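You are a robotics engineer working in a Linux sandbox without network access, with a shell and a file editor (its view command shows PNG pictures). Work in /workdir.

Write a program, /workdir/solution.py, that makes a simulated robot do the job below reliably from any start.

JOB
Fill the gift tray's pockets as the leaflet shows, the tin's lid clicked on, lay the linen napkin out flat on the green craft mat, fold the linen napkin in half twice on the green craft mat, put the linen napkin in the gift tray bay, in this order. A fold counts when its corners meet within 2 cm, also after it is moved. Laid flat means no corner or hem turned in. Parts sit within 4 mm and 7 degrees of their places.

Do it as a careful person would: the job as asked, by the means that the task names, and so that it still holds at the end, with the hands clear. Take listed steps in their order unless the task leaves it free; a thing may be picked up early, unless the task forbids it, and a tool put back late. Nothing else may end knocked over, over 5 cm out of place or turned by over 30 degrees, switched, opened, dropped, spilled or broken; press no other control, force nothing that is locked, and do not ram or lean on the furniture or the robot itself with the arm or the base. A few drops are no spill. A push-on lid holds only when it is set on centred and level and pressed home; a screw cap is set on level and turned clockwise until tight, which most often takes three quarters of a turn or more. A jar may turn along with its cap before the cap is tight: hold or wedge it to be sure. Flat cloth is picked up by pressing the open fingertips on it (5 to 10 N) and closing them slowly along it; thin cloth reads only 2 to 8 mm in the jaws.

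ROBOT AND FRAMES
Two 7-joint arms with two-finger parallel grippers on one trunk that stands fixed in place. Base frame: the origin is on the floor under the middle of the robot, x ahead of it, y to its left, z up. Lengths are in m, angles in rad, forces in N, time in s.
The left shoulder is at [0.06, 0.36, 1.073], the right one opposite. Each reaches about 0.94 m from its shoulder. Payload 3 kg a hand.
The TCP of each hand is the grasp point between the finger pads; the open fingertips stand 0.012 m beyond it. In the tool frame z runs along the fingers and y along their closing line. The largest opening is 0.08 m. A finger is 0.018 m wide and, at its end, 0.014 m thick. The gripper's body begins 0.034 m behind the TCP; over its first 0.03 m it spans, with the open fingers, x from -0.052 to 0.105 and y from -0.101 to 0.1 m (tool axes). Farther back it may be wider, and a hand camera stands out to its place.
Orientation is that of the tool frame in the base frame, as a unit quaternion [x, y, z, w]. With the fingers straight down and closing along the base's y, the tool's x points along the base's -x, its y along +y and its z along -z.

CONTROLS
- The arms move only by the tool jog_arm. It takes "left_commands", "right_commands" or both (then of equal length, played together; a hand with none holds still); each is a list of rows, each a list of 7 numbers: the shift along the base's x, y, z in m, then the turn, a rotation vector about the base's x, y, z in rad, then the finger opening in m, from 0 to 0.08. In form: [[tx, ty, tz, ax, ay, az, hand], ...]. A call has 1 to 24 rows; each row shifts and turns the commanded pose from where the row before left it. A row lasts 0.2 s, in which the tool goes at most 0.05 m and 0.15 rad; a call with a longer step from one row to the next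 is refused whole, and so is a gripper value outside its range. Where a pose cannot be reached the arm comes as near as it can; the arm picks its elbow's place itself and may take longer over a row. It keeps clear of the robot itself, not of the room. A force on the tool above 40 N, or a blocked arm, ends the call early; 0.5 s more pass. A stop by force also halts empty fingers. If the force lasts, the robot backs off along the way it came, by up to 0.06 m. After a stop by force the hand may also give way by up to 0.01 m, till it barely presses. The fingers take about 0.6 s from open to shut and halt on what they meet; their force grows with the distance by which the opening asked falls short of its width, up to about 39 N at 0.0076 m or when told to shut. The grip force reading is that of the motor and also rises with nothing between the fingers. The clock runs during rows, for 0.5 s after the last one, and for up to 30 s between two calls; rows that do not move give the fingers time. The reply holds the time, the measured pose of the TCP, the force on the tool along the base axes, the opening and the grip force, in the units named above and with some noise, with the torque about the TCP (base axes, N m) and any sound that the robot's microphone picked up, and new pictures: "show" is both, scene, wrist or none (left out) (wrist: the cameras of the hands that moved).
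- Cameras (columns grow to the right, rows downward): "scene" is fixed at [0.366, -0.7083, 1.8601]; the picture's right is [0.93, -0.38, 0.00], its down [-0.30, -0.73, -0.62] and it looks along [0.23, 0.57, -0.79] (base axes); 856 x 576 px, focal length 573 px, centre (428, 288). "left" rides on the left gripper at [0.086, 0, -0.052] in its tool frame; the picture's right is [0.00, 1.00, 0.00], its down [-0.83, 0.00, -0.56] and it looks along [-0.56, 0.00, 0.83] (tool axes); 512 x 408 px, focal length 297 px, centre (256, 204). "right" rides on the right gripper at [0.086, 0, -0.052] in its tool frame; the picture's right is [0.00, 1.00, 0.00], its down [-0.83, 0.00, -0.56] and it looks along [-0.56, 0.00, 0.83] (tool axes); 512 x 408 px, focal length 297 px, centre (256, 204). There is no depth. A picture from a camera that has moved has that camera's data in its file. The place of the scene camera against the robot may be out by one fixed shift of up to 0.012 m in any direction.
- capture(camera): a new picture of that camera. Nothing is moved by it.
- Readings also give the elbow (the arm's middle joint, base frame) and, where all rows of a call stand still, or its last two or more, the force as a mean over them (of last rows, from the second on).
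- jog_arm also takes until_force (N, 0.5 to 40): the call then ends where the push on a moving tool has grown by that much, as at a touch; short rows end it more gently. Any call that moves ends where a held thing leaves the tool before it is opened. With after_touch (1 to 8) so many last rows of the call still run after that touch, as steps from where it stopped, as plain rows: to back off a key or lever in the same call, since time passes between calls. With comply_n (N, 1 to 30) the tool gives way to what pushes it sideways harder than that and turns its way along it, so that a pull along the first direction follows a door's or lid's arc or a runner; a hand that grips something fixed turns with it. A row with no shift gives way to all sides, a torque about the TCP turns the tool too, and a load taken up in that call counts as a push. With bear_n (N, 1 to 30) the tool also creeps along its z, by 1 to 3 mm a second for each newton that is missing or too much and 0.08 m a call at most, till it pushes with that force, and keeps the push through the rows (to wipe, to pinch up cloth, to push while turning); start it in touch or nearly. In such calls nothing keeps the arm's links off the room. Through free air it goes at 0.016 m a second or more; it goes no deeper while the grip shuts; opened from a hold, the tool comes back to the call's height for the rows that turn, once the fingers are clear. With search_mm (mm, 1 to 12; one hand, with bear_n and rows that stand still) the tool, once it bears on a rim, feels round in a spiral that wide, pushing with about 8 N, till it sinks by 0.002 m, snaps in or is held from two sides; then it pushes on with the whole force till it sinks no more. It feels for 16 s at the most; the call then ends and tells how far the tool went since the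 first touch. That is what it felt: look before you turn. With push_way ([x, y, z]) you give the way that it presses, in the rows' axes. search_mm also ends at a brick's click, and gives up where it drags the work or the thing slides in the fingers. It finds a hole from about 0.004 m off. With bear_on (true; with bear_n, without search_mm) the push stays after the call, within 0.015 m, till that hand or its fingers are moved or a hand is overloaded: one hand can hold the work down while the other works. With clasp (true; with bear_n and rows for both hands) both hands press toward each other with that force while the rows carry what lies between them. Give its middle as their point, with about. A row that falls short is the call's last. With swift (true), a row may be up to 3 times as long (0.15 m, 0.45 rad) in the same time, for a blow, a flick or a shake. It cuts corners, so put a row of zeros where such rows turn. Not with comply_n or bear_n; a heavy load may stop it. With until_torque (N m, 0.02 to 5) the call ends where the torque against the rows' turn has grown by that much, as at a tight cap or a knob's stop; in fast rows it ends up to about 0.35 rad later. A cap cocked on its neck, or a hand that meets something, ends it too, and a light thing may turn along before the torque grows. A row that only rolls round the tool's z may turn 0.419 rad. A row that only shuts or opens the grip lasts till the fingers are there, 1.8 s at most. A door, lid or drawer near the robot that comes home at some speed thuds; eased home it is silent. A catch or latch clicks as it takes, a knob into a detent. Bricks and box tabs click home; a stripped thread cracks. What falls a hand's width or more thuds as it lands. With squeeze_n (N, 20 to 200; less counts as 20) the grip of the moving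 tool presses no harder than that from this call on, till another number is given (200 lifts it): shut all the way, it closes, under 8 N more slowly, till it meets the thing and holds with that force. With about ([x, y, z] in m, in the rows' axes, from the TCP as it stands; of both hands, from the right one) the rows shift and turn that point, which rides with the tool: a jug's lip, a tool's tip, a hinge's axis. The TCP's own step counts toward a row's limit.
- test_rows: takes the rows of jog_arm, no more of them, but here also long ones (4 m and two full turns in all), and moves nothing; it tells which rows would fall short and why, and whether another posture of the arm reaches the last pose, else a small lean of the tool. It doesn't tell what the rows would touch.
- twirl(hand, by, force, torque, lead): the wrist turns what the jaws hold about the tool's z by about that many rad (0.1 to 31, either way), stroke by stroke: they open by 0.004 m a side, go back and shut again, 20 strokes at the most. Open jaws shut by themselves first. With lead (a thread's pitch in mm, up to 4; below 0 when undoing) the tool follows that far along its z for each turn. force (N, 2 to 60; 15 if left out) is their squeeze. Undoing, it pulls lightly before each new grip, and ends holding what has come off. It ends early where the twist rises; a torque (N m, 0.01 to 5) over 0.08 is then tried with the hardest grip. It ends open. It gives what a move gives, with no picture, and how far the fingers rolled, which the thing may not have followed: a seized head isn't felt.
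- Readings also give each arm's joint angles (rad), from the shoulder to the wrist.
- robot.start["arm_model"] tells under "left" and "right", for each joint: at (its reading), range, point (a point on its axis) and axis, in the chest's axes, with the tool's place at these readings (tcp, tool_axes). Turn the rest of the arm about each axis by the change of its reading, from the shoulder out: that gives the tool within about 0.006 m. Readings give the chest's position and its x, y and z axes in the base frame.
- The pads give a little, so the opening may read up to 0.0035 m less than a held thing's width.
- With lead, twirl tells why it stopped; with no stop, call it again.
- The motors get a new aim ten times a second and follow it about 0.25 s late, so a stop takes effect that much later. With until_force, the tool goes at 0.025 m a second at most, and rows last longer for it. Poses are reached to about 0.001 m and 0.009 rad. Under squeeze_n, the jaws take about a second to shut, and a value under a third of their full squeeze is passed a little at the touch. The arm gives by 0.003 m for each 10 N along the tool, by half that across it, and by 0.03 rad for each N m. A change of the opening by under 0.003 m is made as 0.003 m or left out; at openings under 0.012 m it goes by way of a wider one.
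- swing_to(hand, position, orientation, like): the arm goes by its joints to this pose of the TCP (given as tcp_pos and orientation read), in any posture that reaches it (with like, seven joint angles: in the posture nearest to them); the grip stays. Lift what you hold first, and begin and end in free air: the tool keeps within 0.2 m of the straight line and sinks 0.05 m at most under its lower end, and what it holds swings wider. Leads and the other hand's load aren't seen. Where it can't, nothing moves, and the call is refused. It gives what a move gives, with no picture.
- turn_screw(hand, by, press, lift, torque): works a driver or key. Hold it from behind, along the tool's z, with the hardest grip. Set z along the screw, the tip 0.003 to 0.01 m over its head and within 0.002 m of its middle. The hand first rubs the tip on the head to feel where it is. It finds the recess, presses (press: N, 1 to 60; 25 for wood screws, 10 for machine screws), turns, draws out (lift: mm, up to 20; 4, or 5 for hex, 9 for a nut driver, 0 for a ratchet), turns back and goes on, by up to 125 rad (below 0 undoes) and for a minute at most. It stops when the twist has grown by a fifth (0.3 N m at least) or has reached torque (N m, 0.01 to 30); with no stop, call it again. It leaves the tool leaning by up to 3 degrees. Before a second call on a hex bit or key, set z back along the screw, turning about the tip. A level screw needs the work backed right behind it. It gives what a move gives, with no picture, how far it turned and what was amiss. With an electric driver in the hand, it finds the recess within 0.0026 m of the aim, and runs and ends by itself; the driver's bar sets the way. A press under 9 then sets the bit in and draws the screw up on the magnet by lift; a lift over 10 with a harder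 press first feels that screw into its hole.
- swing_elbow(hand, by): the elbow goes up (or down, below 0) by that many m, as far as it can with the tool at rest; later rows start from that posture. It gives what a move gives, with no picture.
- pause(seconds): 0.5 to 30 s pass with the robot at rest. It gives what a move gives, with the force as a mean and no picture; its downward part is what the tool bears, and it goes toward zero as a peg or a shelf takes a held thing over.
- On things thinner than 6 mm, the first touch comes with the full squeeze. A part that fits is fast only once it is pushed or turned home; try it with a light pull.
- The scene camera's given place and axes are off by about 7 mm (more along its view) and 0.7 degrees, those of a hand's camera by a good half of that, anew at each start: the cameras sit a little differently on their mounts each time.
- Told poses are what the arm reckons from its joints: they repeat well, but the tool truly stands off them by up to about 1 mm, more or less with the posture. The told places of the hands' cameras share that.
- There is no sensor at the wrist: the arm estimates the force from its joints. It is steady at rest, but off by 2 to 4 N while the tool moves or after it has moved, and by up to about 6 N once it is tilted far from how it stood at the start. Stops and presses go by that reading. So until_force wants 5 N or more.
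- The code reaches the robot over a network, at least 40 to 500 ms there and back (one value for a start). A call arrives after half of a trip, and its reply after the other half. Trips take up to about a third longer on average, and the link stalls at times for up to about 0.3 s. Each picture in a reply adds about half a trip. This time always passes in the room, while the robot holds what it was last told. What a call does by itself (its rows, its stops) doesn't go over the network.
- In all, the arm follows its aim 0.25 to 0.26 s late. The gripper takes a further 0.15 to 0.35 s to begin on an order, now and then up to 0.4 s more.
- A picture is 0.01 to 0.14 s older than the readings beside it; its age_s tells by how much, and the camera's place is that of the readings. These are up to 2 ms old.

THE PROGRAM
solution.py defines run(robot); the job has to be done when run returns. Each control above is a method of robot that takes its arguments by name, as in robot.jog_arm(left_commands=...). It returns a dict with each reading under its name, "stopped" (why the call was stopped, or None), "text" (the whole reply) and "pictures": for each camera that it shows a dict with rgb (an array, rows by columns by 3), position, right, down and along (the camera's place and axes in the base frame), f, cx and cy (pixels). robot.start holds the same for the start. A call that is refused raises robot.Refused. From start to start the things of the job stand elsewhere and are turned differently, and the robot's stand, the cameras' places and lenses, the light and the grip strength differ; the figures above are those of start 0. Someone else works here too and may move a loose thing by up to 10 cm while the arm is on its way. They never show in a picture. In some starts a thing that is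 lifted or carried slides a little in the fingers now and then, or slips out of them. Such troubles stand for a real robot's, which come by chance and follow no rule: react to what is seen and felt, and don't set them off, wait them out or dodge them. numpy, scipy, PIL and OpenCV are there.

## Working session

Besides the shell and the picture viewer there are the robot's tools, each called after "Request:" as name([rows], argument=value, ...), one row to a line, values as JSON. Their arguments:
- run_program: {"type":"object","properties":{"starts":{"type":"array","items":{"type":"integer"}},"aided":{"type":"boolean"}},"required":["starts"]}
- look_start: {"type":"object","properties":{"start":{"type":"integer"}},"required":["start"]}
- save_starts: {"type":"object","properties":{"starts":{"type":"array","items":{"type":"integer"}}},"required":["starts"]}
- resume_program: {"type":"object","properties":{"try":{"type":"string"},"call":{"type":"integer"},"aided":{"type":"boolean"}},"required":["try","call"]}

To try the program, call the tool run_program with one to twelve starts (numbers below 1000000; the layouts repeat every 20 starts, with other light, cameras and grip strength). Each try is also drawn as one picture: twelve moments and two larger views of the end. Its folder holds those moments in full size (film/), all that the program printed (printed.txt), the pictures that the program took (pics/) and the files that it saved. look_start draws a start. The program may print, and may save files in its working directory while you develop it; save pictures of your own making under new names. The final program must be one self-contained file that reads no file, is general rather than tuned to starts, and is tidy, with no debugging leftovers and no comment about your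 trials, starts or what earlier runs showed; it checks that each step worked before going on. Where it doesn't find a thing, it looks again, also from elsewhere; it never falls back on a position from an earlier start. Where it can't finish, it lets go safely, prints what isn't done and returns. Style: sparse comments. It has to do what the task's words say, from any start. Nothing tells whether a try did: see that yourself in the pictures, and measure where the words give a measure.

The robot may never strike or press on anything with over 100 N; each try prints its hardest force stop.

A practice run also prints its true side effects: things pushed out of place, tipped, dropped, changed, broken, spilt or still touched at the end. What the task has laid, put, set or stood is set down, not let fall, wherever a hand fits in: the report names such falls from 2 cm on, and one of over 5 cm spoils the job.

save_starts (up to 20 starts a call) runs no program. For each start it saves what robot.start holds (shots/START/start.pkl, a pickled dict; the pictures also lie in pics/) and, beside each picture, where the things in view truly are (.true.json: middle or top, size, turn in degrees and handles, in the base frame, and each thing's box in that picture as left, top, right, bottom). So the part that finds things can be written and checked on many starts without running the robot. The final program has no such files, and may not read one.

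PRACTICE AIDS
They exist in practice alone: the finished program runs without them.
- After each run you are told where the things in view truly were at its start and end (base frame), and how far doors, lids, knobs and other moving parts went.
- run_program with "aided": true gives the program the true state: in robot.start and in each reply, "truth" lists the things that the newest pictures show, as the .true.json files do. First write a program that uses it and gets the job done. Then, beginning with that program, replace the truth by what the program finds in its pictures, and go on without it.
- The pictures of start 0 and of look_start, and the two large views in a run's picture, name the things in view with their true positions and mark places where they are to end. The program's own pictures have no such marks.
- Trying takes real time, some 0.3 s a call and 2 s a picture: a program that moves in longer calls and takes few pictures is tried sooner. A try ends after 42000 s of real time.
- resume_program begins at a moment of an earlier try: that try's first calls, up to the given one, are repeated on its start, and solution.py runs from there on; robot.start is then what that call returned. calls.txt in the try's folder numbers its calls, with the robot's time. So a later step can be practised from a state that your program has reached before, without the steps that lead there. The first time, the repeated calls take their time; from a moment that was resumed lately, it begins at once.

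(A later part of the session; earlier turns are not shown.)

```bash
cd /workdir; cat src/core.py src/see_tray.py
```

```text
"""Packs the gift tray, then lays out, folds and stows the napkin."""
import itertools

import cv2
import numpy as np
from scipy import ndimage
from scipy.optimize import least_squares
from scipy.spatial.transform import Rotation as Rot

HANDS = ("left", "right")
BENCH = 0.74
TIPS = 0.012
OPEN = 0.08
SQUARE = np.pi / 2
DOWN = Rot.from_quat([0, 1, 0, 0])
UP = np.array([0.0, 0.0, 1.0])
CAMERA_AT = np.array([0.086, 0.0, -0.052])
SHOULDER = {"left": np.array([0.06, 0.36, 1.073]), "right": np.array([0.06, -0.36, 1.073])}
norm = np.linalg.norm


class Trouble(Exception):
    """A step did not work."""


# ---------------------------------------------------------------- geometry

def unit(v):
    v = np.asarray(v, float)
    return v / max(norm(v), 1e-12)


def heading(angle):
    return np.array([np.cos(angle), np.sin(angle)])


def bearing(v):
    return float(np.arctan2(v[1], v[0]))


def across(v):
    return np.array([-v[1], v[0]])


def wrap(angle, period=2 * np.pi):
    return (angle + period / 2) % period - period / 2


def at(xy, z):
    return np.array([xy[0], xy[1], z], float)


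def upright(yaw=0.0, lean=0.0):
    """Fingers down, the camera behind the heading yaw, fingertips swung ahead by lean."""
    return Rot.from_euler("z", yaw) * Rot.from_euler("y", -lean) * DOWN


def radial(hand, xy):
    return bearing(np.asarray(xy)[:2] - SHOULDER[hand][:2])


def stretch(hand, pos, rot):
    """Distance from the shoulder to the wrist."""
    z = rot.apply(UP)
    v = np.asarray(pos) - 0.207 * z - SHOULDER[hand]
    axial = v @ z
    return float(np.hypot(axial, norm(v - axial * z) - 0.088))


def wrist_room(hand, xy, yaw):
    """Angle left to the nearer stop of the last joint; yaw is not wrapped."""
    turn = (yaw - radial(hand, xy)) * (1 if hand == "left" else -1)
    return min(2.07 - turn, turn + 3.64)


def reaching(hand, pos, wanted):
    """The orientation nearest to the wanted one that the arm reaches comfortably."""
    side = at(across(heading(radial(hand, pos))), 0.0)
    tried = []
    for lean in sorted(np.radians(np.arange(-30, 76, 2)), key=abs):
        tried.append(Rot.from_rotvec(-lean * side) * wanted)
        if 0.27 <= stretch(hand, pos, tried[-1]) <= 0.69:
            return tried[-1]
    return min(tried, key=lambda rot: abs(stretch(hand, pos, rot) - 0.5))


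def easy_yaw(hand, xy, yaw, period=np.pi, turn=0.0):
    """The equivalent yaw that suits the wrist best, also after a further turn."""
    return min((yaw + k * period for k in range(-4, 5)), key=lambda y: abs(y + turn / 2 - radial(hand, xy))
               + 30 * max(0.0, 0.3 - min(wrist_room(hand, xy, y), wrist_room(hand, xy, y + turn))))


class View:
    """A picture with the pose of its camera."""

    def __init__(self, picture, mount=None, opening=OPEN):
        self.rgb = np.asarray(picture["rgb"])
        self.light = np.log(cv2.GaussianBlur(self.rgb.astype(np.float32), (0, 0), 0.7) + 4)
        self.told = np.array(picture["position"], float), Rot.from_matrix(
            np.array([picture["right"], picture["down"], picture["along"]], float).T).as_matrix()
        self.f, self.centre = picture["f"], np.array([picture["cx"], picture["cy"]]) - 0.5
        self.size = self.rgb.shape[1::-1]
        self.opening, self.clear = opening, self.unhidden(opening)
        self.correct(np.zeros(6) if mount is None else mount)

    def unhidden(self, opening):
        """One where neither the hand's own fingers nor the picture's border are near."""
        mask = np.zeros(self.size[::-1], np.uint8)
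        mask[3:-3, 3:-3] = 1
        axes = np.array([[0, 1, 0], [-0.829, 0, -0.559], [-0.559, 0, 0.829]])
        for side in (-1, 1):
            box = np.array([[x, side * (opening / 2 + y), z] for x in (-0.013, 0.013) for y, z in
                            ((-0.002, 0.014), (0.018, 0.014), (-0.002, -0.034), (0.036, -0.034))])
            q = (box - CAMERA_AT) @ axes.T
            cv2.fillConvexPoly(mask, cv2.convexHull(np.int32(q[:, :2] / q[:, 2:] * self.f + self.centre)), 0)
        return np.float32(mask)

    def correct(self, mount):
        pos, axes = self.told
        self.pos = pos + axes @ mount[:3]
        self.axes = axes @ Rot.from_rotvec(mount[3:]).as_matrix()

    def project(self, points):
        q = (np.asarray(points, float) - self.pos) @ self.axes
        return q[..., :2] / np.maximum(q[..., 2:], 1e-4) * self.f + self.centre

    def ray(self, pixels):
        q = (np.asarray(pixels, float) - self.centre) / self.f
        return np.concatenate([q, np.ones_like(q[..., :1])], -1) @ self.axes.T

    def on_plane(self, pixels, z):
        d = self.ray(pixels)
        return self.pos + d * (z - self.pos[2]) / np.minimum(d[..., 2:], -1e-6)

    def sample(self, image, pixels):
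        p = np.asarray(pixels, np.float32)
        grid = p.reshape(-1, p.shape[-2], 2)
        out = cv2.remap(image, grid[..., 0], grid[..., 1], cv2.INTER_LINEAR, borderValue=0)
        return out.reshape(p.shape[:-1] + image.shape[2:])


class Chart:
    """A level raster over the bench: columns run along x, rows along y."""

    def __init__(self, middle, half, step):
        self.step = step
        self.origin = np.asarray(middle, float)[:2] - half
        n = np.round(2 * np.broadcast_to(half, 2) / step).astype(int) + 1
        self.xy = self.origin + step * np.stack(np.meshgrid(np.arange(n[0]), np.arange(n[1])), -1)

    def draw(self, view, image, z):
        points = np.concatenate([self.xy, np.full(self.xy.shape[:2] + (1,), z)], -1)
        return view.sample(image, view.project(points))

    def world(self, cells):
        return self.origin + self.step * np.asarray(cells, float)

    def cell(self, xy):
        return (np.asarray(xy, float) - self.origin) / self.step


# ---------------------------------------------------------------- the robot

class Rig:
    """Both arms, moved through absolute poses."""

    def __init__(self, robot):
        self.robot = robot
        self.state = dict(robot.start)
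        self.grip = {h: OPEN for h in HANDS}
        self.mount = {h: np.zeros(6) for h in HANDS}
        self.heard = ""
        dbg_init(self)  #DBG
        self.aim = {h: (self.pos(h), self.rot(h)) for h in HANDS}

    def call(self, control, **arguments):
        try:
            reply = getattr(self.robot, control)(**arguments)
        except self.robot.Refused as refusal:
            raise Trouble(f"{control} was refused: {refusal}") from refusal
        self.state.update(reply)
        self.heard += "".join(line for line in reply["text"].lower().splitlines() if "sound" in line or "heard" in line)
        dbg_call(self, control, arguments, reply)  #DBG
        return reply

    def pos(self, hand):
        return np.array(self.state[hand + "_tcp_pos"], float)

    def rot(self, hand):
        return Rot.from_quat(self.state[hand + "_orientation"])

    def force(self, hand):
        return np.array(self.state[hand + "_contact_force"], float)

    def width(self, hand):
        return float(self.state[hand + "_grip_width"])

    def joints(self, hand):
        return np.array(self.state[hand + "_joint angles"], float)

    def yaw(self, hand):
        """The hand's yaw, unwrapped the way its last joint stands."""
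        y = self.rot(hand).apply([0, 1, 0])
        rough = radial(hand, self.pos(hand)) + self.joints(hand)[6] * (1 if hand == "left" else -1)
        return rough + wrap(bearing(y) - np.pi / 2 - rough)

    def look(self, hand):
        return View(self.call("capture", camera=hand)["pictures"][hand], self.mount[hand], self.width(hand))

    def play(self, rows, **options):
        """Sends rows in as many calls as needed; returns why they stopped, or None."""
        for first in range(0, len(next(iter(rows.values()))), 24):
            batch = {h: np.array(r[first:first + 24], float) for h, r in rows.items()}
            stopped = self.call("jog_arm", **{h + "_commands": r.tolist() for h, r in batch.items()}, **options)["stopped"]
            for h, r in batch.items():
                pos, rot = self.aim[h]
                for row in r:
                    pos, rot = pos + row[:3], Rot.from_rotvec(row[3:6]) * rot
                self.aim[h], self.grip[h] = (pos, rot), float(r[-1, 6])
                if not stopped and (norm(pos - self.pos(h)) > 0.014 or (rot * self.rot(h).inv()).magnitude() > 0.12):
                    stopped = "fell short"
                    log("FELL SHORT", h, pos)  #DBG
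            if stopped:
                self.aim.update({h: (self.pos(h), self.rot(h)) for h in rows})
                return stopped
        return None

    def settle(self, *hands):
        """At rest in free air, the measured pose is the commanded one."""
        self.aim.update({h: (self.pos(h), self.rot(h)) for h in hands})

    def travel(self, *stations, pace=0.048, **options):
        """Each station maps hands to (position, orientation, opening); None keeps a value."""
        hands = [h for h in HANDS if any(h in s for s in stations)]
        now = dict(self.aim)
        rows = {h: [] for h in hands}
        for station in stations:
            steps = {}
            for h in hands:
                pos, rot, grip = (*station.get(h, ()), None, None, None)[:3]
                pos = now[h][0] if pos is None else np.asarray(pos, float)
                rot = now[h][1] if rot is None else rot
                if grip is not None:
                    self.grip[h] = float(np.clip(grip, 0.0, OPEN))
                steps[h] = np.r_[pos - now[h][0], (rot * now[h][1].inv()).as_rotvec()]
                now[h] = pos, rot
            need = max(max(norm(s[:3]) / station.get("pace", pace), norm(s[3:]) / 0.145) for s in steps.values())
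            n = max(int(np.ceil(need)), station.get("rows", 1))
            for h in hands:
                rows[h] += [np.r_[steps[h] / n, self.grip[h]]] * n
        return self.play(rows, **options)

    def route(self, hand, pos, yaw, lean=None, grip=None):
        """Stations of a straight move in which the wrist turns the way its joint allows."""
        start, pos, yaw0 = self.pos(hand), np.asarray(pos, float), self.yaw(hand)
        goal = reaching(hand, pos, upright(yaw)) if lean is None else upright(yaw, lean)
        tilt0 = (upright(yaw0).inv() * self.rot(hand)).as_rotvec()
        tilt1 = (upright(yaw).inv() * goal).as_rotvec()
        n = int(np.ceil(abs(yaw - yaw0) / 1.4)) or 1
        return [{hand: (start + t * (pos - start),
                        upright(yaw0 + t * (yaw - yaw0)) * Rot.from_rotvec(tilt0 + t * (tilt1 - tilt0)), grip)}
                for t in np.arange(1, n + 1) / n]

    def untwist(self, hand):
        """High above the bench, brings the arm back to its plain posture if it has left it."""
        q = self.joints(hand)
        if self.pos(hand)[2] > 1.0 and max(abs(q[2]), abs(q[4]) / 1.5) > 0.7:
            try:
                self.call("swing_to", hand=hand, position=self.aim[hand][0].tolist(), orientation=self.aim[hand][1].as_quat().tolist(),
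                          like=[radial(hand, self.pos(hand)) * (-1 if hand == "left" else 1), 0.0, 0.0, q[3], 0.0, q[5], q[6]])
            except Trouble:
                log("REFUSED swing")  #DBG
                return
            self.settle(hand)

    def go(self, hand, pos=None, rot=None, grip=None, **options):
        return self.travel({hand: (pos, rot, grip)}, **options)


def viewpoint(camera, yaw, lean):
    """Where the TCP is when the hand's camera is at this place."""
    return np.asarray(camera, float) - upright(yaw, lean).apply(CAMERA_AT)


# ---------------------------------------------------------------- seeing the tray and its parts

RIM = 0.768
FLOOR = 0.752
TRAY = np.array([0.113, 0.152])
BAY = np.array([0.0, 0.037])
ROW = -0.1113
DARK, TEAL, PURPLE, RED = np.array([(-1, -1, -1), (-3, 1.5, 1.5), (0, -3, 3), (3, -3, 0)]) / 3
LEVEL = np.array([0.02, 0.02, 0, 0, 0, 0.2])
LOOSE = np.array([0.004, 0.004, 0.004, 0.03, 0.03, 0.05])


def ring(radius, z, xy=(0, 0)):
    return np.array([at(xy + radius * heading(a), z) for a in np.arange(48) * np.pi / 24])


def oblong(half, z, xy=(0, 0)):
    return np.array([at(xy + np.multiply(half, s), z) for s in ((1, 1), (-1, 1), (-1, -1), (1, -1))])


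def attitude(pose):
    """A pose is the place of a thing's foot, its tilt about x and y, and its yaw."""
    return Rot.from_rotvec([pose[3], pose[4], 0]) * Rot.from_rotvec([0, 0, pose[5]])


def pose_of(foot, rot):
    axis = rot.apply(UP)
    tilt = unit(np.cross(UP, axis)) * np.arccos(np.clip(axis[2], -1, 1))
    return np.r_[foot, tilt[:2], (Rot.from_rotvec(-tilt) * rot).as_rotvec()[2]]


def placed(pose, points):
    return attitude(pose).apply(points) + pose[:3]


class Contour:
    """One level ring, or the silhouette of several. Its inside has more of the colour than its outside."""

    def __init__(self, colour, *rings, bevel=0.0, count=48):
        self.colour, self.points = np.float32(colour), np.vstack(rings)
        self.solid, self.bevel, self.count = len(rings) > 1, bevel, count

    def trace(self, view, pose):
        loop = self.points
        if self.solid:
            loop = loop[cv2.convexHull(np.float32(view.project(placed(pose, loop))), returnPoints=False).ravel()]
        loop = np.vstack([loop, loop[:1]])
        path = np.r_[0, np.cumsum(norm(np.diff(loop, axis=0), axis=1))]
        marks = (np.arange(self.count) + 0.5) / self.count * path[-1]
        return [np.stack([np.interp(marks + d, path, c) for c in loop.T], 1) for d in (0, 1e-4)]

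    def seek(self, view, pose, span):
        """Points of the contour, its normals there, the edges found along these, and how many points are in view."""
        points, ahead = self.trace(view, pose)
        pixels = view.project(placed(pose, points))
        along = view.project(placed(pose, ahead)) - pixels
        along /= np.maximum(norm(along, axis=1, keepdims=True), 1e-9)
        normal = along[:, ::-1] * [1, -1]
        outer = view.project(placed(pose, points + 0.01 * (points - self.points.mean(0)))) - pixels
        normal *= np.sign(np.sum(normal * outer, 1, keepdims=True))
        sunk = points + self.bevel * (np.cross(UP, ahead - points) / 1e-4 - 1.25 * UP)
        twin = np.minimum(np.sum((view.project(placed(pose, sunk)) - pixels) * normal, 1, keepdims=True), 0)
        offsets = np.arange(-span, span + 0.1, 0.25)

        def shade(shift):
            places = pixels[:, None] + (offsets + shift)[..., None] * normal[:, None]
            return sum(view.sample(view.light, places + k * along[:, None]) for k in (-1.5, 0, 1.5)) @ self.colour / 3

        step = sum(np.sqrt(np.maximum(shade(shift - 0.7) - shade(shift + 0.7), 0)) for shift in (0, twin)) / 2
        best = np.argmax(step * (1 - 0.15 * (offsets / span) ** 2), axis=1)
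        in_view = view.sample(view.clear, pixels[None])[0] > 0.99
        found = in_view & (step[np.arange(self.count), best] > 0.24) & (np.abs(offsets[best]) < span)
        return points[found], normal[found], (pixels + offsets[best, None] * normal)[found], in_view.sum()


def fit(contours, views, pose, slack, spans=(8, 5, 3, 2), mount=None):
    """Moves the pose, and the camera's mount if one is given, till the contours lie on edges. Also tells the share that does."""
    slack = np.r_[slack, np.repeat([0.003, 0.005], 3) * (mount is not None)]
    first, free = np.r_[pose, np.zeros(6)], np.flatnonzero(slack)
    x = np.r_[pose, np.zeros(6) if mount is None else mount]

    def misses(x):
        if mount is not None:
            for view in views:
                view.correct(x[6:])
        return np.concatenate([np.sum((v.project(placed(x, p)) - edges) * n, 1) for v, p, n, edges, _ in marks if len(p)])

    for span in spans:
        marks = [(view, *contour.seek(view, x, span)) for view in views for contour in contours]
        if sum(len(m[1]) for m in marks) < 10:
            return x, 0.0
        for width in (span / 2, span / 4, 0.5):
            miss = misses(x)
            slopes = np.stack([(misses(x + 1e-3 * slack * (np.arange(12) == i)) - miss) / 1e-3 for i in free], 1)
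            weighted = slopes.T / (width ** 2 + miss ** 2)
            x[free] -= slack[free] * np.linalg.solve(weighted @ slopes + np.eye(len(free)), weighted @ miss + (x - first)[free] / slack[free])
    expected = max(sum(m[4] for m in marks), 0.45 * sum(c.count for c in contours))
    allowed = max(1.0, 0.0006 * views[0].f / norm(views[0].pos - x[:3]))
    return x, float(np.sum(np.abs(misses(x)) < allowed) / expected)


def tints(light):
    return np.stack([light[..., 0] - light[..., 1], light[..., 1] - light[..., 2], light.mean(-1)], -1)


def wooden(view, wood):
    return np.float32(np.all(np.abs(tints(view.light) - wood) < [0.1, 0.11, 0.8], axis=-1))


class Part:
    """Size and looks of a part; heights count from its foot, tints from the bench's wood."""

    def __init__(self, name, half, height, contours, patch, tint, spread, pocket, clear, squeeze=200):
        self.name, self.half, self.height, self.contours = name, np.broadcast_to(half, 2), height, contours
        self.patch, self.tint, self.spread = patch, np.array(tint), np.array(spread)
        self.pocket, self.clear, self.squeeze = np.array([pocket, ROW]), clear, squeeze
        self.round = np.ndim(half) == 0

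    def outline(self, z):
        return ring(self.half[0], z)[::3] if self.round else np.vstack([oblong(self.half * [k, 1], z) for k in (1, 0.35)])

    def fit(self, views, pose, slack=LEVEL, spans=(8, 5, 3, 2)):
        x, share = fit(self.contours, views, pose, np.r_[slack[:5], slack[5] * (not self.round)], spans)
        return x[:6], share

    def likeness(self, view, wood):
        return np.float32(np.exp(-np.sum(((tints(view.light) - wood - self.tint) / self.spread) ** 2, -1))) * view.clear

    def candidates(self, view, wood, zone):
        """The places in the zone where the picture shows most of this part's patch of colour."""
        inner, outer, z = self.patch
        chart = Chart(zone.centre, np.abs(zone.axes).T @ zone.half + 0.05, 0.002)
        radii = chart.step * np.hypot(*np.mgrid[-22:23, -22:23])
        patch, round_it = (inner <= radii) & (radii <= outer), np.abs(radii - max(outer, self.half[0]) - 0.008) < 0.004
        like = chart.draw(view, self.likeness(view, wood), BENCH + z)
        like = like if self.round else ndimage.grey_closing(like, 8)
        score = cv2.filter2D(like, -1, patch / patch.sum() - 0.5 * round_it / round_it.sum())
        score -= 0.4 * cv2.dilate(cv2.blur(like, (4, 4)), np.uint8(round_it))
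        score *= cv2.filter2D(chart.draw(view, wooden(view, wood), BENCH + z), -1, round_it / round_it.sum())
        peaks = (score == ndimage.maximum_filter(score, 13)) & (score > 0.03) & zone.holds(chart.xy)
        return sorted(zip(score[peaks], map(tuple, chart.xy[peaks])), reverse=True)[:5]

    def locate(self, views, wood, zone, taken=()):
        """The pose of the part upright on the bench, or None."""
        best, found = 0.0, None
        for view in views:
            for score, xy in self.candidates(view, wood, zone):
                for yaw in [0.0] if self.round else np.arange(6) * np.pi / 6:
                    pose, share = self.fit([view], [*xy, BENCH, 0, 0, yaw])
                    if share > 0.6 and all(norm(pose[:2] - other[:2]) > 0.02 for other in taken):
                        if len(views) > 1:
                            pose, share = self.fit(views, pose, LEVEL, (3, 2))
                        if share > 0.6 and share + 0.3 * score > best:
                            best, found = share + 0.3 * score, pose
        return found


TIN = Part("tin", 0.026, 0.04, [Contour(TEAL, ring(0.0234, 0.04))],
           (0, 0.022, 0.039), (-0.68, -0.32, -0.25), (0.25, 0.15, 0.7), 0.012, 0.019)
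CUP = Part("cup", 0.0265, 0.034, [Contour((0, 0, 1), ring(0.0266, 0.0337)), Contour(DARK, ring(0.0222, 0.033))],
           (0.022, 0.026, 0.034), (-0.12, -0.2, 0.3), (0.14, 0.14, 0.35), 0.0798, 0.0185)
LID = Part("lid", 0.0285, 0.012, [Contour(TEAL, ring(0.0281, 0), ring(0.0282, 0.0116))],
           (0, 0.027, 0.01), (-0.95, -0.3, -0.27), (0.25, 0.15, 0.7), 0.012, 0.002)
CANDLE = Part("candle", 0.022, 0.05, [Contour(PURPLE, ring(0.0193, 0), ring(0.0221, 0.0457))],
              (0, 0.02, 0.04), (0.12, -0.77, 0), (0.25, 0.3, 0.9), 0.0798, 0.032)
MATCHBOX = Part("matchbox", (0.0265, 0.0075), 0.036, [Contour(RED, oblong((0.0263, 0.0073), 0), oblong((0.0263, 0.0073), 0.0356))],
                (0, 0.02, 0.022), (0.95, -0.12, -0.6), (0.5, 0.25, 0.9), -0.0906, 0.02, 20)
VIAL = Part("vial", 0.0135, 0.062, [Contour((-1, 0, 0), ring(0.0084, 0.047), ring(0.0085, 0.0615), count=36),
                                    Contour((0, -0.5, -0.5), ring(0.013, 0.034), ring(0.0128, 0.04), count=24)],
            (0, 0.008, 0.06), (-0.12, -0.26, -0.95), (0.22, 0.17, 0.45), -0.0477, 0.022)
PARTS = TIN, CUP, LID, CANDLE, MATCHBOX, VIAL
POCKETS = [Contour(DARK, oblong((0.1063, 0.1086), 0, BAY), count=96),
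           Contour(DARK, oblong((0.0104, 0.0292), 0, MATCHBOX.pocket), bevel=0.002, count=32),
           Contour(DARK, ring(0.0163, 0, VIAL.pocket), bevel=0.002, count=24),
           Contour(DARK, ring(0.0287, 0, TIN.pocket), bevel=0.002, count=36),
           Contour(DARK, ring(0.0292, 0, CUP.pocket), bevel=0.002, count=36)]


def locate_tray(view, before=None):
    """The pose of the tray's rim, or None."""
    chart = Chart(view.on_plane(view.centre, RIM), 0.5, 0.004)
    red, yellow, light = np.moveaxis(tints(view.light), -1, 0)
    bench = np.quantile(np.r_[0.2, red[(yellow > 0.2) & (red > 0.05) & (light > 4.2)]], 0.3)
    brown = np.float32(np.interp(red - bench, (0.02, 0.13, 0.3, 0.4), (-0.1, 0.14, 0.14, -0.1)))
    brown = chart.draw(view, brown * view.clear, RIM)
    patch, guesses = Chart((0, 0), 0.22, chart.step), [] if before is None else [(1.0, *before[:2], before[5])]
    for yaw in np.radians(np.arange(-90, 90, 5)):
        box = Frame((0, 0), yaw, TRAY)
        inside, round_it = box.holds(patch.xy), box.holds(patch.xy, -0.02) & ~box.holds(patch.xy)
        score = cv2.filter2D(brown, -1, inside / inside.sum() - round_it / round_it.sum(), borderType=cv2.BORDER_CONSTANT)
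        guesses.append((score.max(), *chart.xy.reshape(-1, 2)[score.argmax()], yaw))
    for _, x, y, yaw in sorted(guesses, reverse=True)[:16]:
        pose, share = max((fit(POCKETS, [view], [x, y, RIM, 0, 0, yaw + turn], LEVEL, (10, 7, 5, 3, 2)) for turn in (0, np.pi)), key=lambda f: f[1])
        if share > 0.55:
            return pose[:6]
    return None
```

```bash
cd /workdir; cat src/tray.py
```

```text
# ---------------------------------------------------------------- filling the tray

CRUISE = 0.815
SEATS = {TIN: (None, RIM, FLOOR), CUP: (None, RIM, FLOOR), MATCHBOX: (None, RIM, FLOOR), VIAL: (None, RIM, FLOOR),
         LID: (TIN, FLOOR + 0.04, FLOOR + 0.031), CANDLE: (CUP, FLOOR + 0.034, FLOOR + 0.005)}


def clearance(points, pos, rot, opening):
    """How far the tops of standing things are from the gripper's fingers and body."""
    x, y, z = rot.inv().apply(points - pos).T
    y = np.abs(y)
    boxes = [(np.abs(x) - 0.011, y - opening / 2 - 0.014 - 0.3 * np.clip(0.005 - z, 0, 0.04), z - TIPS),
             (np.abs(x) - 0.036, y - 0.101, z + 0.034), (np.abs(x - 0.0265) - 0.0785, y - 0.05, z + 0.034)]
    return min((norm(np.maximum(b, 0), axis=0) + np.minimum(np.max(b, axis=0), 0)).min() for b in map(np.array, boxes))


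class Packer:
    """The right hand's work on the tray."""

    def __init__(self, rig):
        self.rig, self.rim, self.wood, self.brown = rig, None, None, None
        self.loose, self.seated, self.clutter, self.source = {}, {}, np.zeros((0, 3)), None

    @property
    def tray(self):
        return Frame(self.rim[:2], self.rim[5], TRAY)

    # ------------------------------------------------------------ looking

    def view_at(self, hand, pos, yaw, lean=None):
        rig = self.rig
        while lean is not None and not 0.24 < stretch(hand, pos, upright(yaw, lean)) < 0.68:
            pos = pos + at(heading(radial(hand, pos)), 0) * (0.01 if stretch(hand, pos, upright(yaw, lean)) < 0.4 else -0.01)
        rig.travel(*rig.route(hand, pos, yaw, lean))
        rig.untwist(hand)
        return rig.look(hand)

    def view_down(self, hand, xy, height):
        lean = np.radians(-25)
        return self.view_at(hand, viewpoint(at(xy, BENCH + height), 0.0, lean), 0.0, lean)

    def find_tray(self):
        before = [] if self.rim is None else [(self.rim[:2], 0.45)]
        for xy, height in before + [((0.48, -0.18), 0.54), ((0.5, 0.05), 0.54), ((0.5, -0.42), 0.54), ((0.6, -0.1), 0.45)]:
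            view = self.view_down("right", xy, height)
            rim = locate_tray(view, self.rim)
            if rim is not None:
                self.rim = rim
                return view
        raise Trouble("the tray was not found")

    def calibrate(self, hand, views, slack):
        """Finds how the camera really sits on the hand, from views of the tray from several sides."""
        x, share = fit(POCKETS, views, self.rim, slack, (12, 8, 5, 3, 2, 2), np.zeros(6))
        log("calibrated", hand, x, share)  #DBG
        if share < 0.7:
            raise Trouble(f"the {hand} camera's views of the tray do not agree")
        self.rig.mount[hand] = x[6:]
        self.brown = np.median(Chart(self.tray.world(BAY), 0.07, 0.004).draw(views[-1], redness(views[-1].rgb), FLOOR))
        return x[:6]

    def prepare(self):
        rig = self.rig
        rig.go("left", [0.45, 0.5, 1.05])
        views = [self.find_tray()]
        for x, turn in ((0.08, 1.4), (0.03, 0.0), (0.0, -1.1)):
            xy = self.tray.world([x, ROW])
            views.append(self.view_at("right", at(xy, 0.9), radial("right", xy) + turn))
        overviews = self.overviews()
        self.rim = self.calibrate("right", views + overviews, LEVEL)
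        self.take_stock(overviews)
        rig.travel(*rig.route("right", at(self.tray.world([0.03, -0.4]), 0.95), 0.0))
        xy = self.tray.world([0.05, 0.03])
        self.calibrate("left", [self.view_at("left", at(xy, 0.92), radial("left", xy) + turn) for turn in (0.8, -0.9)]
                       + [self.view_down("left", self.tray.world([0, 0.1]), 0.42)], np.zeros(6))
        rig.travel(*rig.route("left", at(self.tray.world([0.1, 0.55]), 1.1), 0.0))

    def overviews(self):
        return [self.view_down("right", self.tray.world(xy), 0.36) for xy in ([0.09, -0.17], [0.0, -0.3])]

    def take_stock(self, views):
        """Notes where the loose parts stand and what else could be in the hand's way."""
        tray, view = self.tray, views[0]
        chart = Chart(tray.world([0.03, -0.26]), 0.09, 0.004)
        self.wood = np.median(tints(chart.draw(view, view.light, BENCH)).reshape(-1, 3), 0)
        self.loose = {}
        for part in sorted(set(PARTS) - set(self.seated), key=(LID, TIN, CANDLE, MATCHBOX, CUP, VIAL).index):
            pose = part.locate(views, self.wood, Frame(tray.world([0.04, -0.2]), tray.yaw, (0.22, 0.24)), self.others(part).values())
            dbg_part("stock", part, pose)  #DBG
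            if pose is not None:
                self.loose[part] = pose
        chart, points = Chart(tray.world([0.08, -0.25]), 0.36, 0.01), []
        for view in views:
            tint = tints(chart.draw(view, view.light, BENCH + 0.03)) - self.wood
            red_or_blue = (tint[..., 0] > 0.36) | ((tint[..., 0] < -0.3) & (tint[..., 1] < -0.38))
            xy = chart.xy[ndimage.binary_opening(red_or_blue & (chart.draw(view, view.clear, BENCH + 0.03) > 0.99))]
            points += [at(p, BENCH + 0.06) for p in xy if not tray.holds(p) and all(norm(p - o[:2]) > 0.05 for o in self.loose.values())]
        strip = np.array([[at(tray.world([x, y]), BENCH) for y in np.arange(-0.3, -0.09, 0.01)] for x in np.arange(0.15, 0.36, 0.005)])
        bench = views[0].sample(wooden(views[0], self.wood), views[0].project(strip)).mean(1)
        edge = strip[np.flatnonzero(np.r_[1, bench] > 0.4).max().clip(0, len(strip) - 1), 0]
        log("leaflet", edge, "clutter", len(points))  #DBG
        points += [edge + at(np.array([0.5 * z, y]) @ tray.axes, z) for y in np.arange(-0.12, 0.32, 0.02) for z in np.arange(0.02, 0.2, 0.02)]
        self.clutter = np.array(points)

    def others(self, part):
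        return {p: pose for p, pose in (self.loose | self.seated).items() if p is not part}

    def check_tray(self, view):
        contours = [c for c, part in zip(POCKETS, (None, MATCHBOX, VIAL, TIN, CUP)) if part not in self.seated]
        rim, share = fit(contours, [view], self.rim, [0.002, 0.002, 0, 0, 0, 0.01], (6, 4, 2))
        log("tray", (rim[:6] - self.rim)[[0, 1, 5]] * 1000, round(share, 2))  #DBG
        if share < 0.18:
            raise Trouble("the tray has moved")

    def refind_tray(self):
        """Follows the tray, and what sits in it, if it has been moved."""
        rim, before = self.rim, self.tray
        self.find_tray()
        log("refound", (self.rim - rim)[[0, 1, 5]] * 1000)  #DBG
        if norm(self.rim[:2] - rim[:2]) < 0.003 and abs(wrap(self.rim[5] - rim[5])) < 0.025:
            self.rim = rim
        for pose in self.seated.values():
            pose[:2] = self.tray.world(before.local(pose))

    # ------------------------------------------------------------ moves

    def move(self, *stations, **options):
        stopped = self.rig.travel(*stations, **options)
        if stopped:
            raise Trouble(f"a move ended early: {stopped}")

    def strain(self, pos, yaw, lean, opening, obstacles):
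        """How unsuitable a pose of the hand is."""
        rot = upright(yaw, lean)
        reach = [stretch("right", at(pos, z), rot) for z in (pos[2], 0.86)]
        if wrist_room("right", pos, yaw) < 0.25 or min(reach) < 0.188 or max(reach) > 0.692:
            return 1e4
        return ((max(0.018 - clearance(obstacles, pos, rot, opening), 0) / 0.005) ** 2 + (max(0.25 - min(reach), 0) / 0.03) ** 2
                + ((yaw - radial("right", pos)) / 1.6) ** 2 + (lean / 0.25) ** 2)

    def plan(self, part, pose, goal):
        """The hand's height over the part's foot, its lean, its yaws at both places and the width that it grips."""
        obstacles = np.vstack([self.clutter] + [placed(o, p.outline(p.height)) for p, o in self.others(part).items()])
        rim = [at(self.tray.world(TRAY * s), RIM) for t in np.linspace(-1, 1, 25) for s in ((t, -1), (1, t), (-1, t))]
        yaws = np.radians(np.arange(-180, 271, 15 if part.round else 90))
        options = []
        for lean in np.radians([0, -10, 10, -20, 20, -28]):
            above = part.clear + TIPS * np.cos(lean) + 0.009 * abs(np.sin(lean))
            for side in (0,) if part.round else (0, 1):
                width, chosen = 2 * part.half[1 - side], []
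                for place, gap, near in ((pose, 0.02, np.vstack([obstacles, rim])), (goal, 0.008, obstacles)):
                    turns = yaws if part.round else yaws[side::2] + wrap(place[5], np.pi)
                    chosen.append(min((self.strain(place[:3] + UP * above, yaw, lean, width + gap, near), yaw) for yaw in turns))
                options.append((chosen[0][0] + chosen[1][0] + side, above, lean, chosen[0][1], chosen[1][1], width))
        log("plan", part.name, np.array(min(options)))  #DBG
        if min(options)[0] >= 1e4:
            raise Trouble(f"the {part.name} is out of reach")
        return min(options)[1:]

    def carry(self, pos, yaw, lean, grip=None):
        """Goes over the standing things, swinging wide of the shoulder."""
        rig = self.rig
        start, yaw0 = rig.pos("right"), rig.yaw("right")
        tilt = (upright(yaw0, lean).inv() * rig.rot("right")).as_rotvec()
        stations = []
        for t in np.arange(1, 7) / 6:
            place, turn = start + t * (pos - start), yaw0 + t * (yaw - yaw0)
            rot = upright(turn, lean) * Rot.from_rotvec(tilt * (1 - t))
            while t < 1 and stretch("right", place, rot) < 0.22:
                place = place + at(heading(radial("right", place)), 0) * 0.01
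            stations.append({"right": (place, rot, grip)})
        self.move(*stations, pace=0.035)

    def in_hand(self, part, view, near):
        """The part's pose in the hand's own axes, as the view shows it."""
        pos, rot = self.rig.pos("right"), self.rig.rot("right")
        pose, share = part.fit([view], pose_of(pos + rot.apply(near[0]), rot * near[1]), LOOSE, (16, 10, 5, 3, 3))
        log("in hand", part.name, share, np.degrees(pose[3:6]))  #DBG
        dbg_part("hand", part, pose)  #DBG
        if share < 0.45:
            raise Trouble(f"the {part.name} is not between the fingers")
        return self.to_hand(pose)

    def to_hand(self, pose):
        back = self.rig.rot("right").inv()
        return back.apply(pose[:3] - self.rig.pos("right")), back * attitude(pose)

    def goal(self, part):
        base, _, floor = SEATS[part]
        xy = self.tray.world(part.pocket) if base is None else self.seated[base][:2]
        return np.r_[xy, floor, 0, 0, self.rim[5] + SQUARE]

    def take(self, part):
        rig, known = self.rig, self.loose[part]
        above, lean, yaw, yaw_there, width = self.plan(part, known, self.goal(part))
        self.carry(at(known, max(CRUISE + 0.03, BENCH + above + 0.07)), yaw, lean, min(width + 0.022, OPEN))
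        pose, share = part.fit([rig.look("right")], known, LEVEL, (14, 8, 4, 2))
        log("refind", part.name, share)  #DBG
        dbg_part("near", part, pose)  #DBG
        if share < 0.6:
            raise Trouble(f"the {part.name} has moved")
        rot = upright(yaw + pose[5] - known[5], lean)
        self.move({"right": (at(pose, BENCH + part.height + 0.025), rot)})
        self.move({"right": (at(pose, BENCH + above),)}, until_force=9)
        if abs(self.in_hand(part, rig.look("right"), self.to_hand(pose))[0][1]) > 0.005:
            raise Trouble(f"the {part.name} has moved")
        self.move({"right": (None, None, 0.0)}, squeeze_n=part.squeeze)
        self.source = rig.pos("right"), rig.yaw("right"), lean
        if abs(rig.width("right") - width) > 0.005:
            raise Trouble(f"the {part.name} was not gripped")
        foot, turn = self.to_hand(pose)
        held = foot * [1, 0, 1], turn
        shown = self.in_hand(part, rig.look("right"), held)
        self.move({"right": (at(pose, CRUISE + above),)}, pace=0.025)
        self.carry(at(self.goal(part), CRUISE + above), yaw_there, lean)
        return held, shown

    def slid(self, part, view, held, shown):
        """The hold as it is now: the one that was taken, changed by what the view shows to have changed."""
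        now = self.in_hand(part, view, shown)
        middle = UP * part.height / 2
        shift, turn = now[0] + now[1].apply(middle) - shown[0] - shown[1].apply(middle), now[1] * shown[1].inv()
        log("slid", shift * 1000, np.degrees(turn.as_rotvec()))  #DBG
        shift = shift if norm(shift) > 0.003 else np.zeros(3)
        turned = turn * held[1] if turn.magnitude() > 0.08 else held[1]
        return held[0] + held[1].apply(middle) + shift - turned.apply(middle), turned

    def aim(self, part, held, z):
        """The hand's pose that has the held part upright over its place, with its foot at z."""
        rot, goal = self.rig.rot("right"), self.goal(part)
        pose = pose_of(np.zeros(3), rot * held[1])
        rot = Rot.from_rotvec([0, 0, 0 if part.round else wrap(goal[5] - pose[5], np.pi)]) * Rot.from_rotvec(at(-pose[3:5], 0)) * rot
        return at(goal, z) - rot.apply(held[0]), rot

    def sink(self, part, taken, shown):
        """Lowers the part into its place; where it lands on the edge, it tries beside that."""
        rig, (_, mouth, floor) = self.rig, SEATS[part]
        view = rig.look("right")
        self.check_tray(view)
        self.move({"right": self.aim(part, self.slid(part, view, taken, shown), mouth + 0.008)}, pace=0.02)
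        for aside in np.array([(0, 0), (-2.5, 0), (2.5, 0), (-5, 0), (0, 2.5), (0, -2.5), (5, 0), (-2.5, 2.5), (-2.5, -2.5), (-7.5, 0)]) / 1000:
            held = self.slid(part, rig.look("right"), taken, shown)
            pos, rot = self.aim(part, held, mouth + 0.003)
            self.move({"right": (pos + upright(rig.yaw("right")).apply(at(aside * [-1, 1], 0)), rot)}, pace=0.02)
            rig.travel({"right": (rig.aim["right"][0] - UP * (mouth - floor + 0.009),)}, pace=0.004, until_force=12)
            foot = rig.pos("right") + rig.rot("right").apply(held[0])
            log("landed", aside, (foot - self.goal(part)[:3]) * 1000)  #DBG
            if foot[2] < floor + 0.008:
                return
            print("~" + part.name, end=" ")  #DBG
            self.move({"right": (rig.pos("right") + UP * (mouth + 0.008 - foot[2]),)}, pace=0.01)
        raise Trouble(f"the {part.name} does not go into its place")

    def let_go(self):
        rig = self.rig
        rig.go("right", grip=max(rig.width("right") + 0.012, 0.03))
        rig.travel({"right": (at(rig.pos("right"), 0.88),)}, pace=0.025)
        self.source = None

    def put(self, part, taken, shown):
        rig = self.rig
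        self.sink(part, taken, shown)
        if part is LID:
            rig.travel({"right": (rig.pos("right") - UP * 0.02,)}, pace=0.002, until_force=25)
        self.let_go()
        pose, share = part.fit([rig.look("right")], self.goal(part), [0.003, 0.003, 0, 0, 0, 0.1])
        log("seated", part.name, round(share, 2), (pose - self.goal(part))[[0, 1, 5]] * 1000)  #DBG
        dbg_part("seated", part, pose)  #DBG
        if share < 0.25:
            raise Trouble(f"the {part.name} is not in its place")
        self.seated[part] = pose
        del self.loose[part]

    def click_lid(self):
        """Presses the lid with the shut fingertips till it is heard or felt to be home."""
        rig, pose = self.rig, self.seated[TIN]
        for force, aside in ((32, 0), (39, 0), (36, 0.014), (36, -0.014)):
            xy = pose[:2] + aside * heading(rig.yaw("right"))
            rig.travel({"right": (at(xy, 0.83), upright(rig.yaw("right")), 0.0)}, {"right": (at(xy, 0.817),)})
            rig.travel({"right": (at(xy, 0.785),)}, pace=0.002, until_force=force)
            height = rig.pos("right")[2] - TIPS - SEATS[LID][2] - LID.height
            log("pressed", height, rig.heard)  #DBG
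            rig.travel({"right": (at(xy, 0.86),)})
            if "snap" in rig.heard or (force > 32 and not aside and abs(height) < 0.001):
                return
        raise Trouble("the lid does not click on")

    def set_back(self):
        """Returns what the fingers still hold to where it was taken."""
        rig = self.rig
        if self.source is not None and rig.width("right") > 0.005:
            pos, yaw, lean = self.source
            if norm(rig.pos("right") - pos) > 0.004:
                rig.go("right", at(rig.pos("right"), pos[2] - BENCH + CRUISE))
                self.carry(pos + UP * (CRUISE - BENCH), yaw, lean)
                rig.go("right", pos + UP * 0.02)
                rig.travel({"right": (pos - UP * 0.002,)}, pace=0.005, until_force=9)
        self.let_go()
        rig.go("right", grip=OPEN)

    def fill(self):
        for part in PARTS:
            for _ in range(6):
                tag(part.name)  #DBG
                try:
                    if part not in self.loose:
                        raise Trouble(f"the {part.name} was not found")
                    self.put(part, *self.take(part))
                    break
                except Trouble as trouble:
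                    log("TROUBLE", trouble); print("!", part.name, str(trouble)[-70:-45] if "early" in str(trouble) else str(trouble)[-14:], end="; ")  #DBG
                    self.rig.look("right")  #DBG
                    self.set_back()
                    self.refind_tray()
                    self.take_stock(self.overviews())
            else:
                raise Trouble(f"the {part.name} could not be put in its place")
            if part is LID:
                self.click_lid()
```

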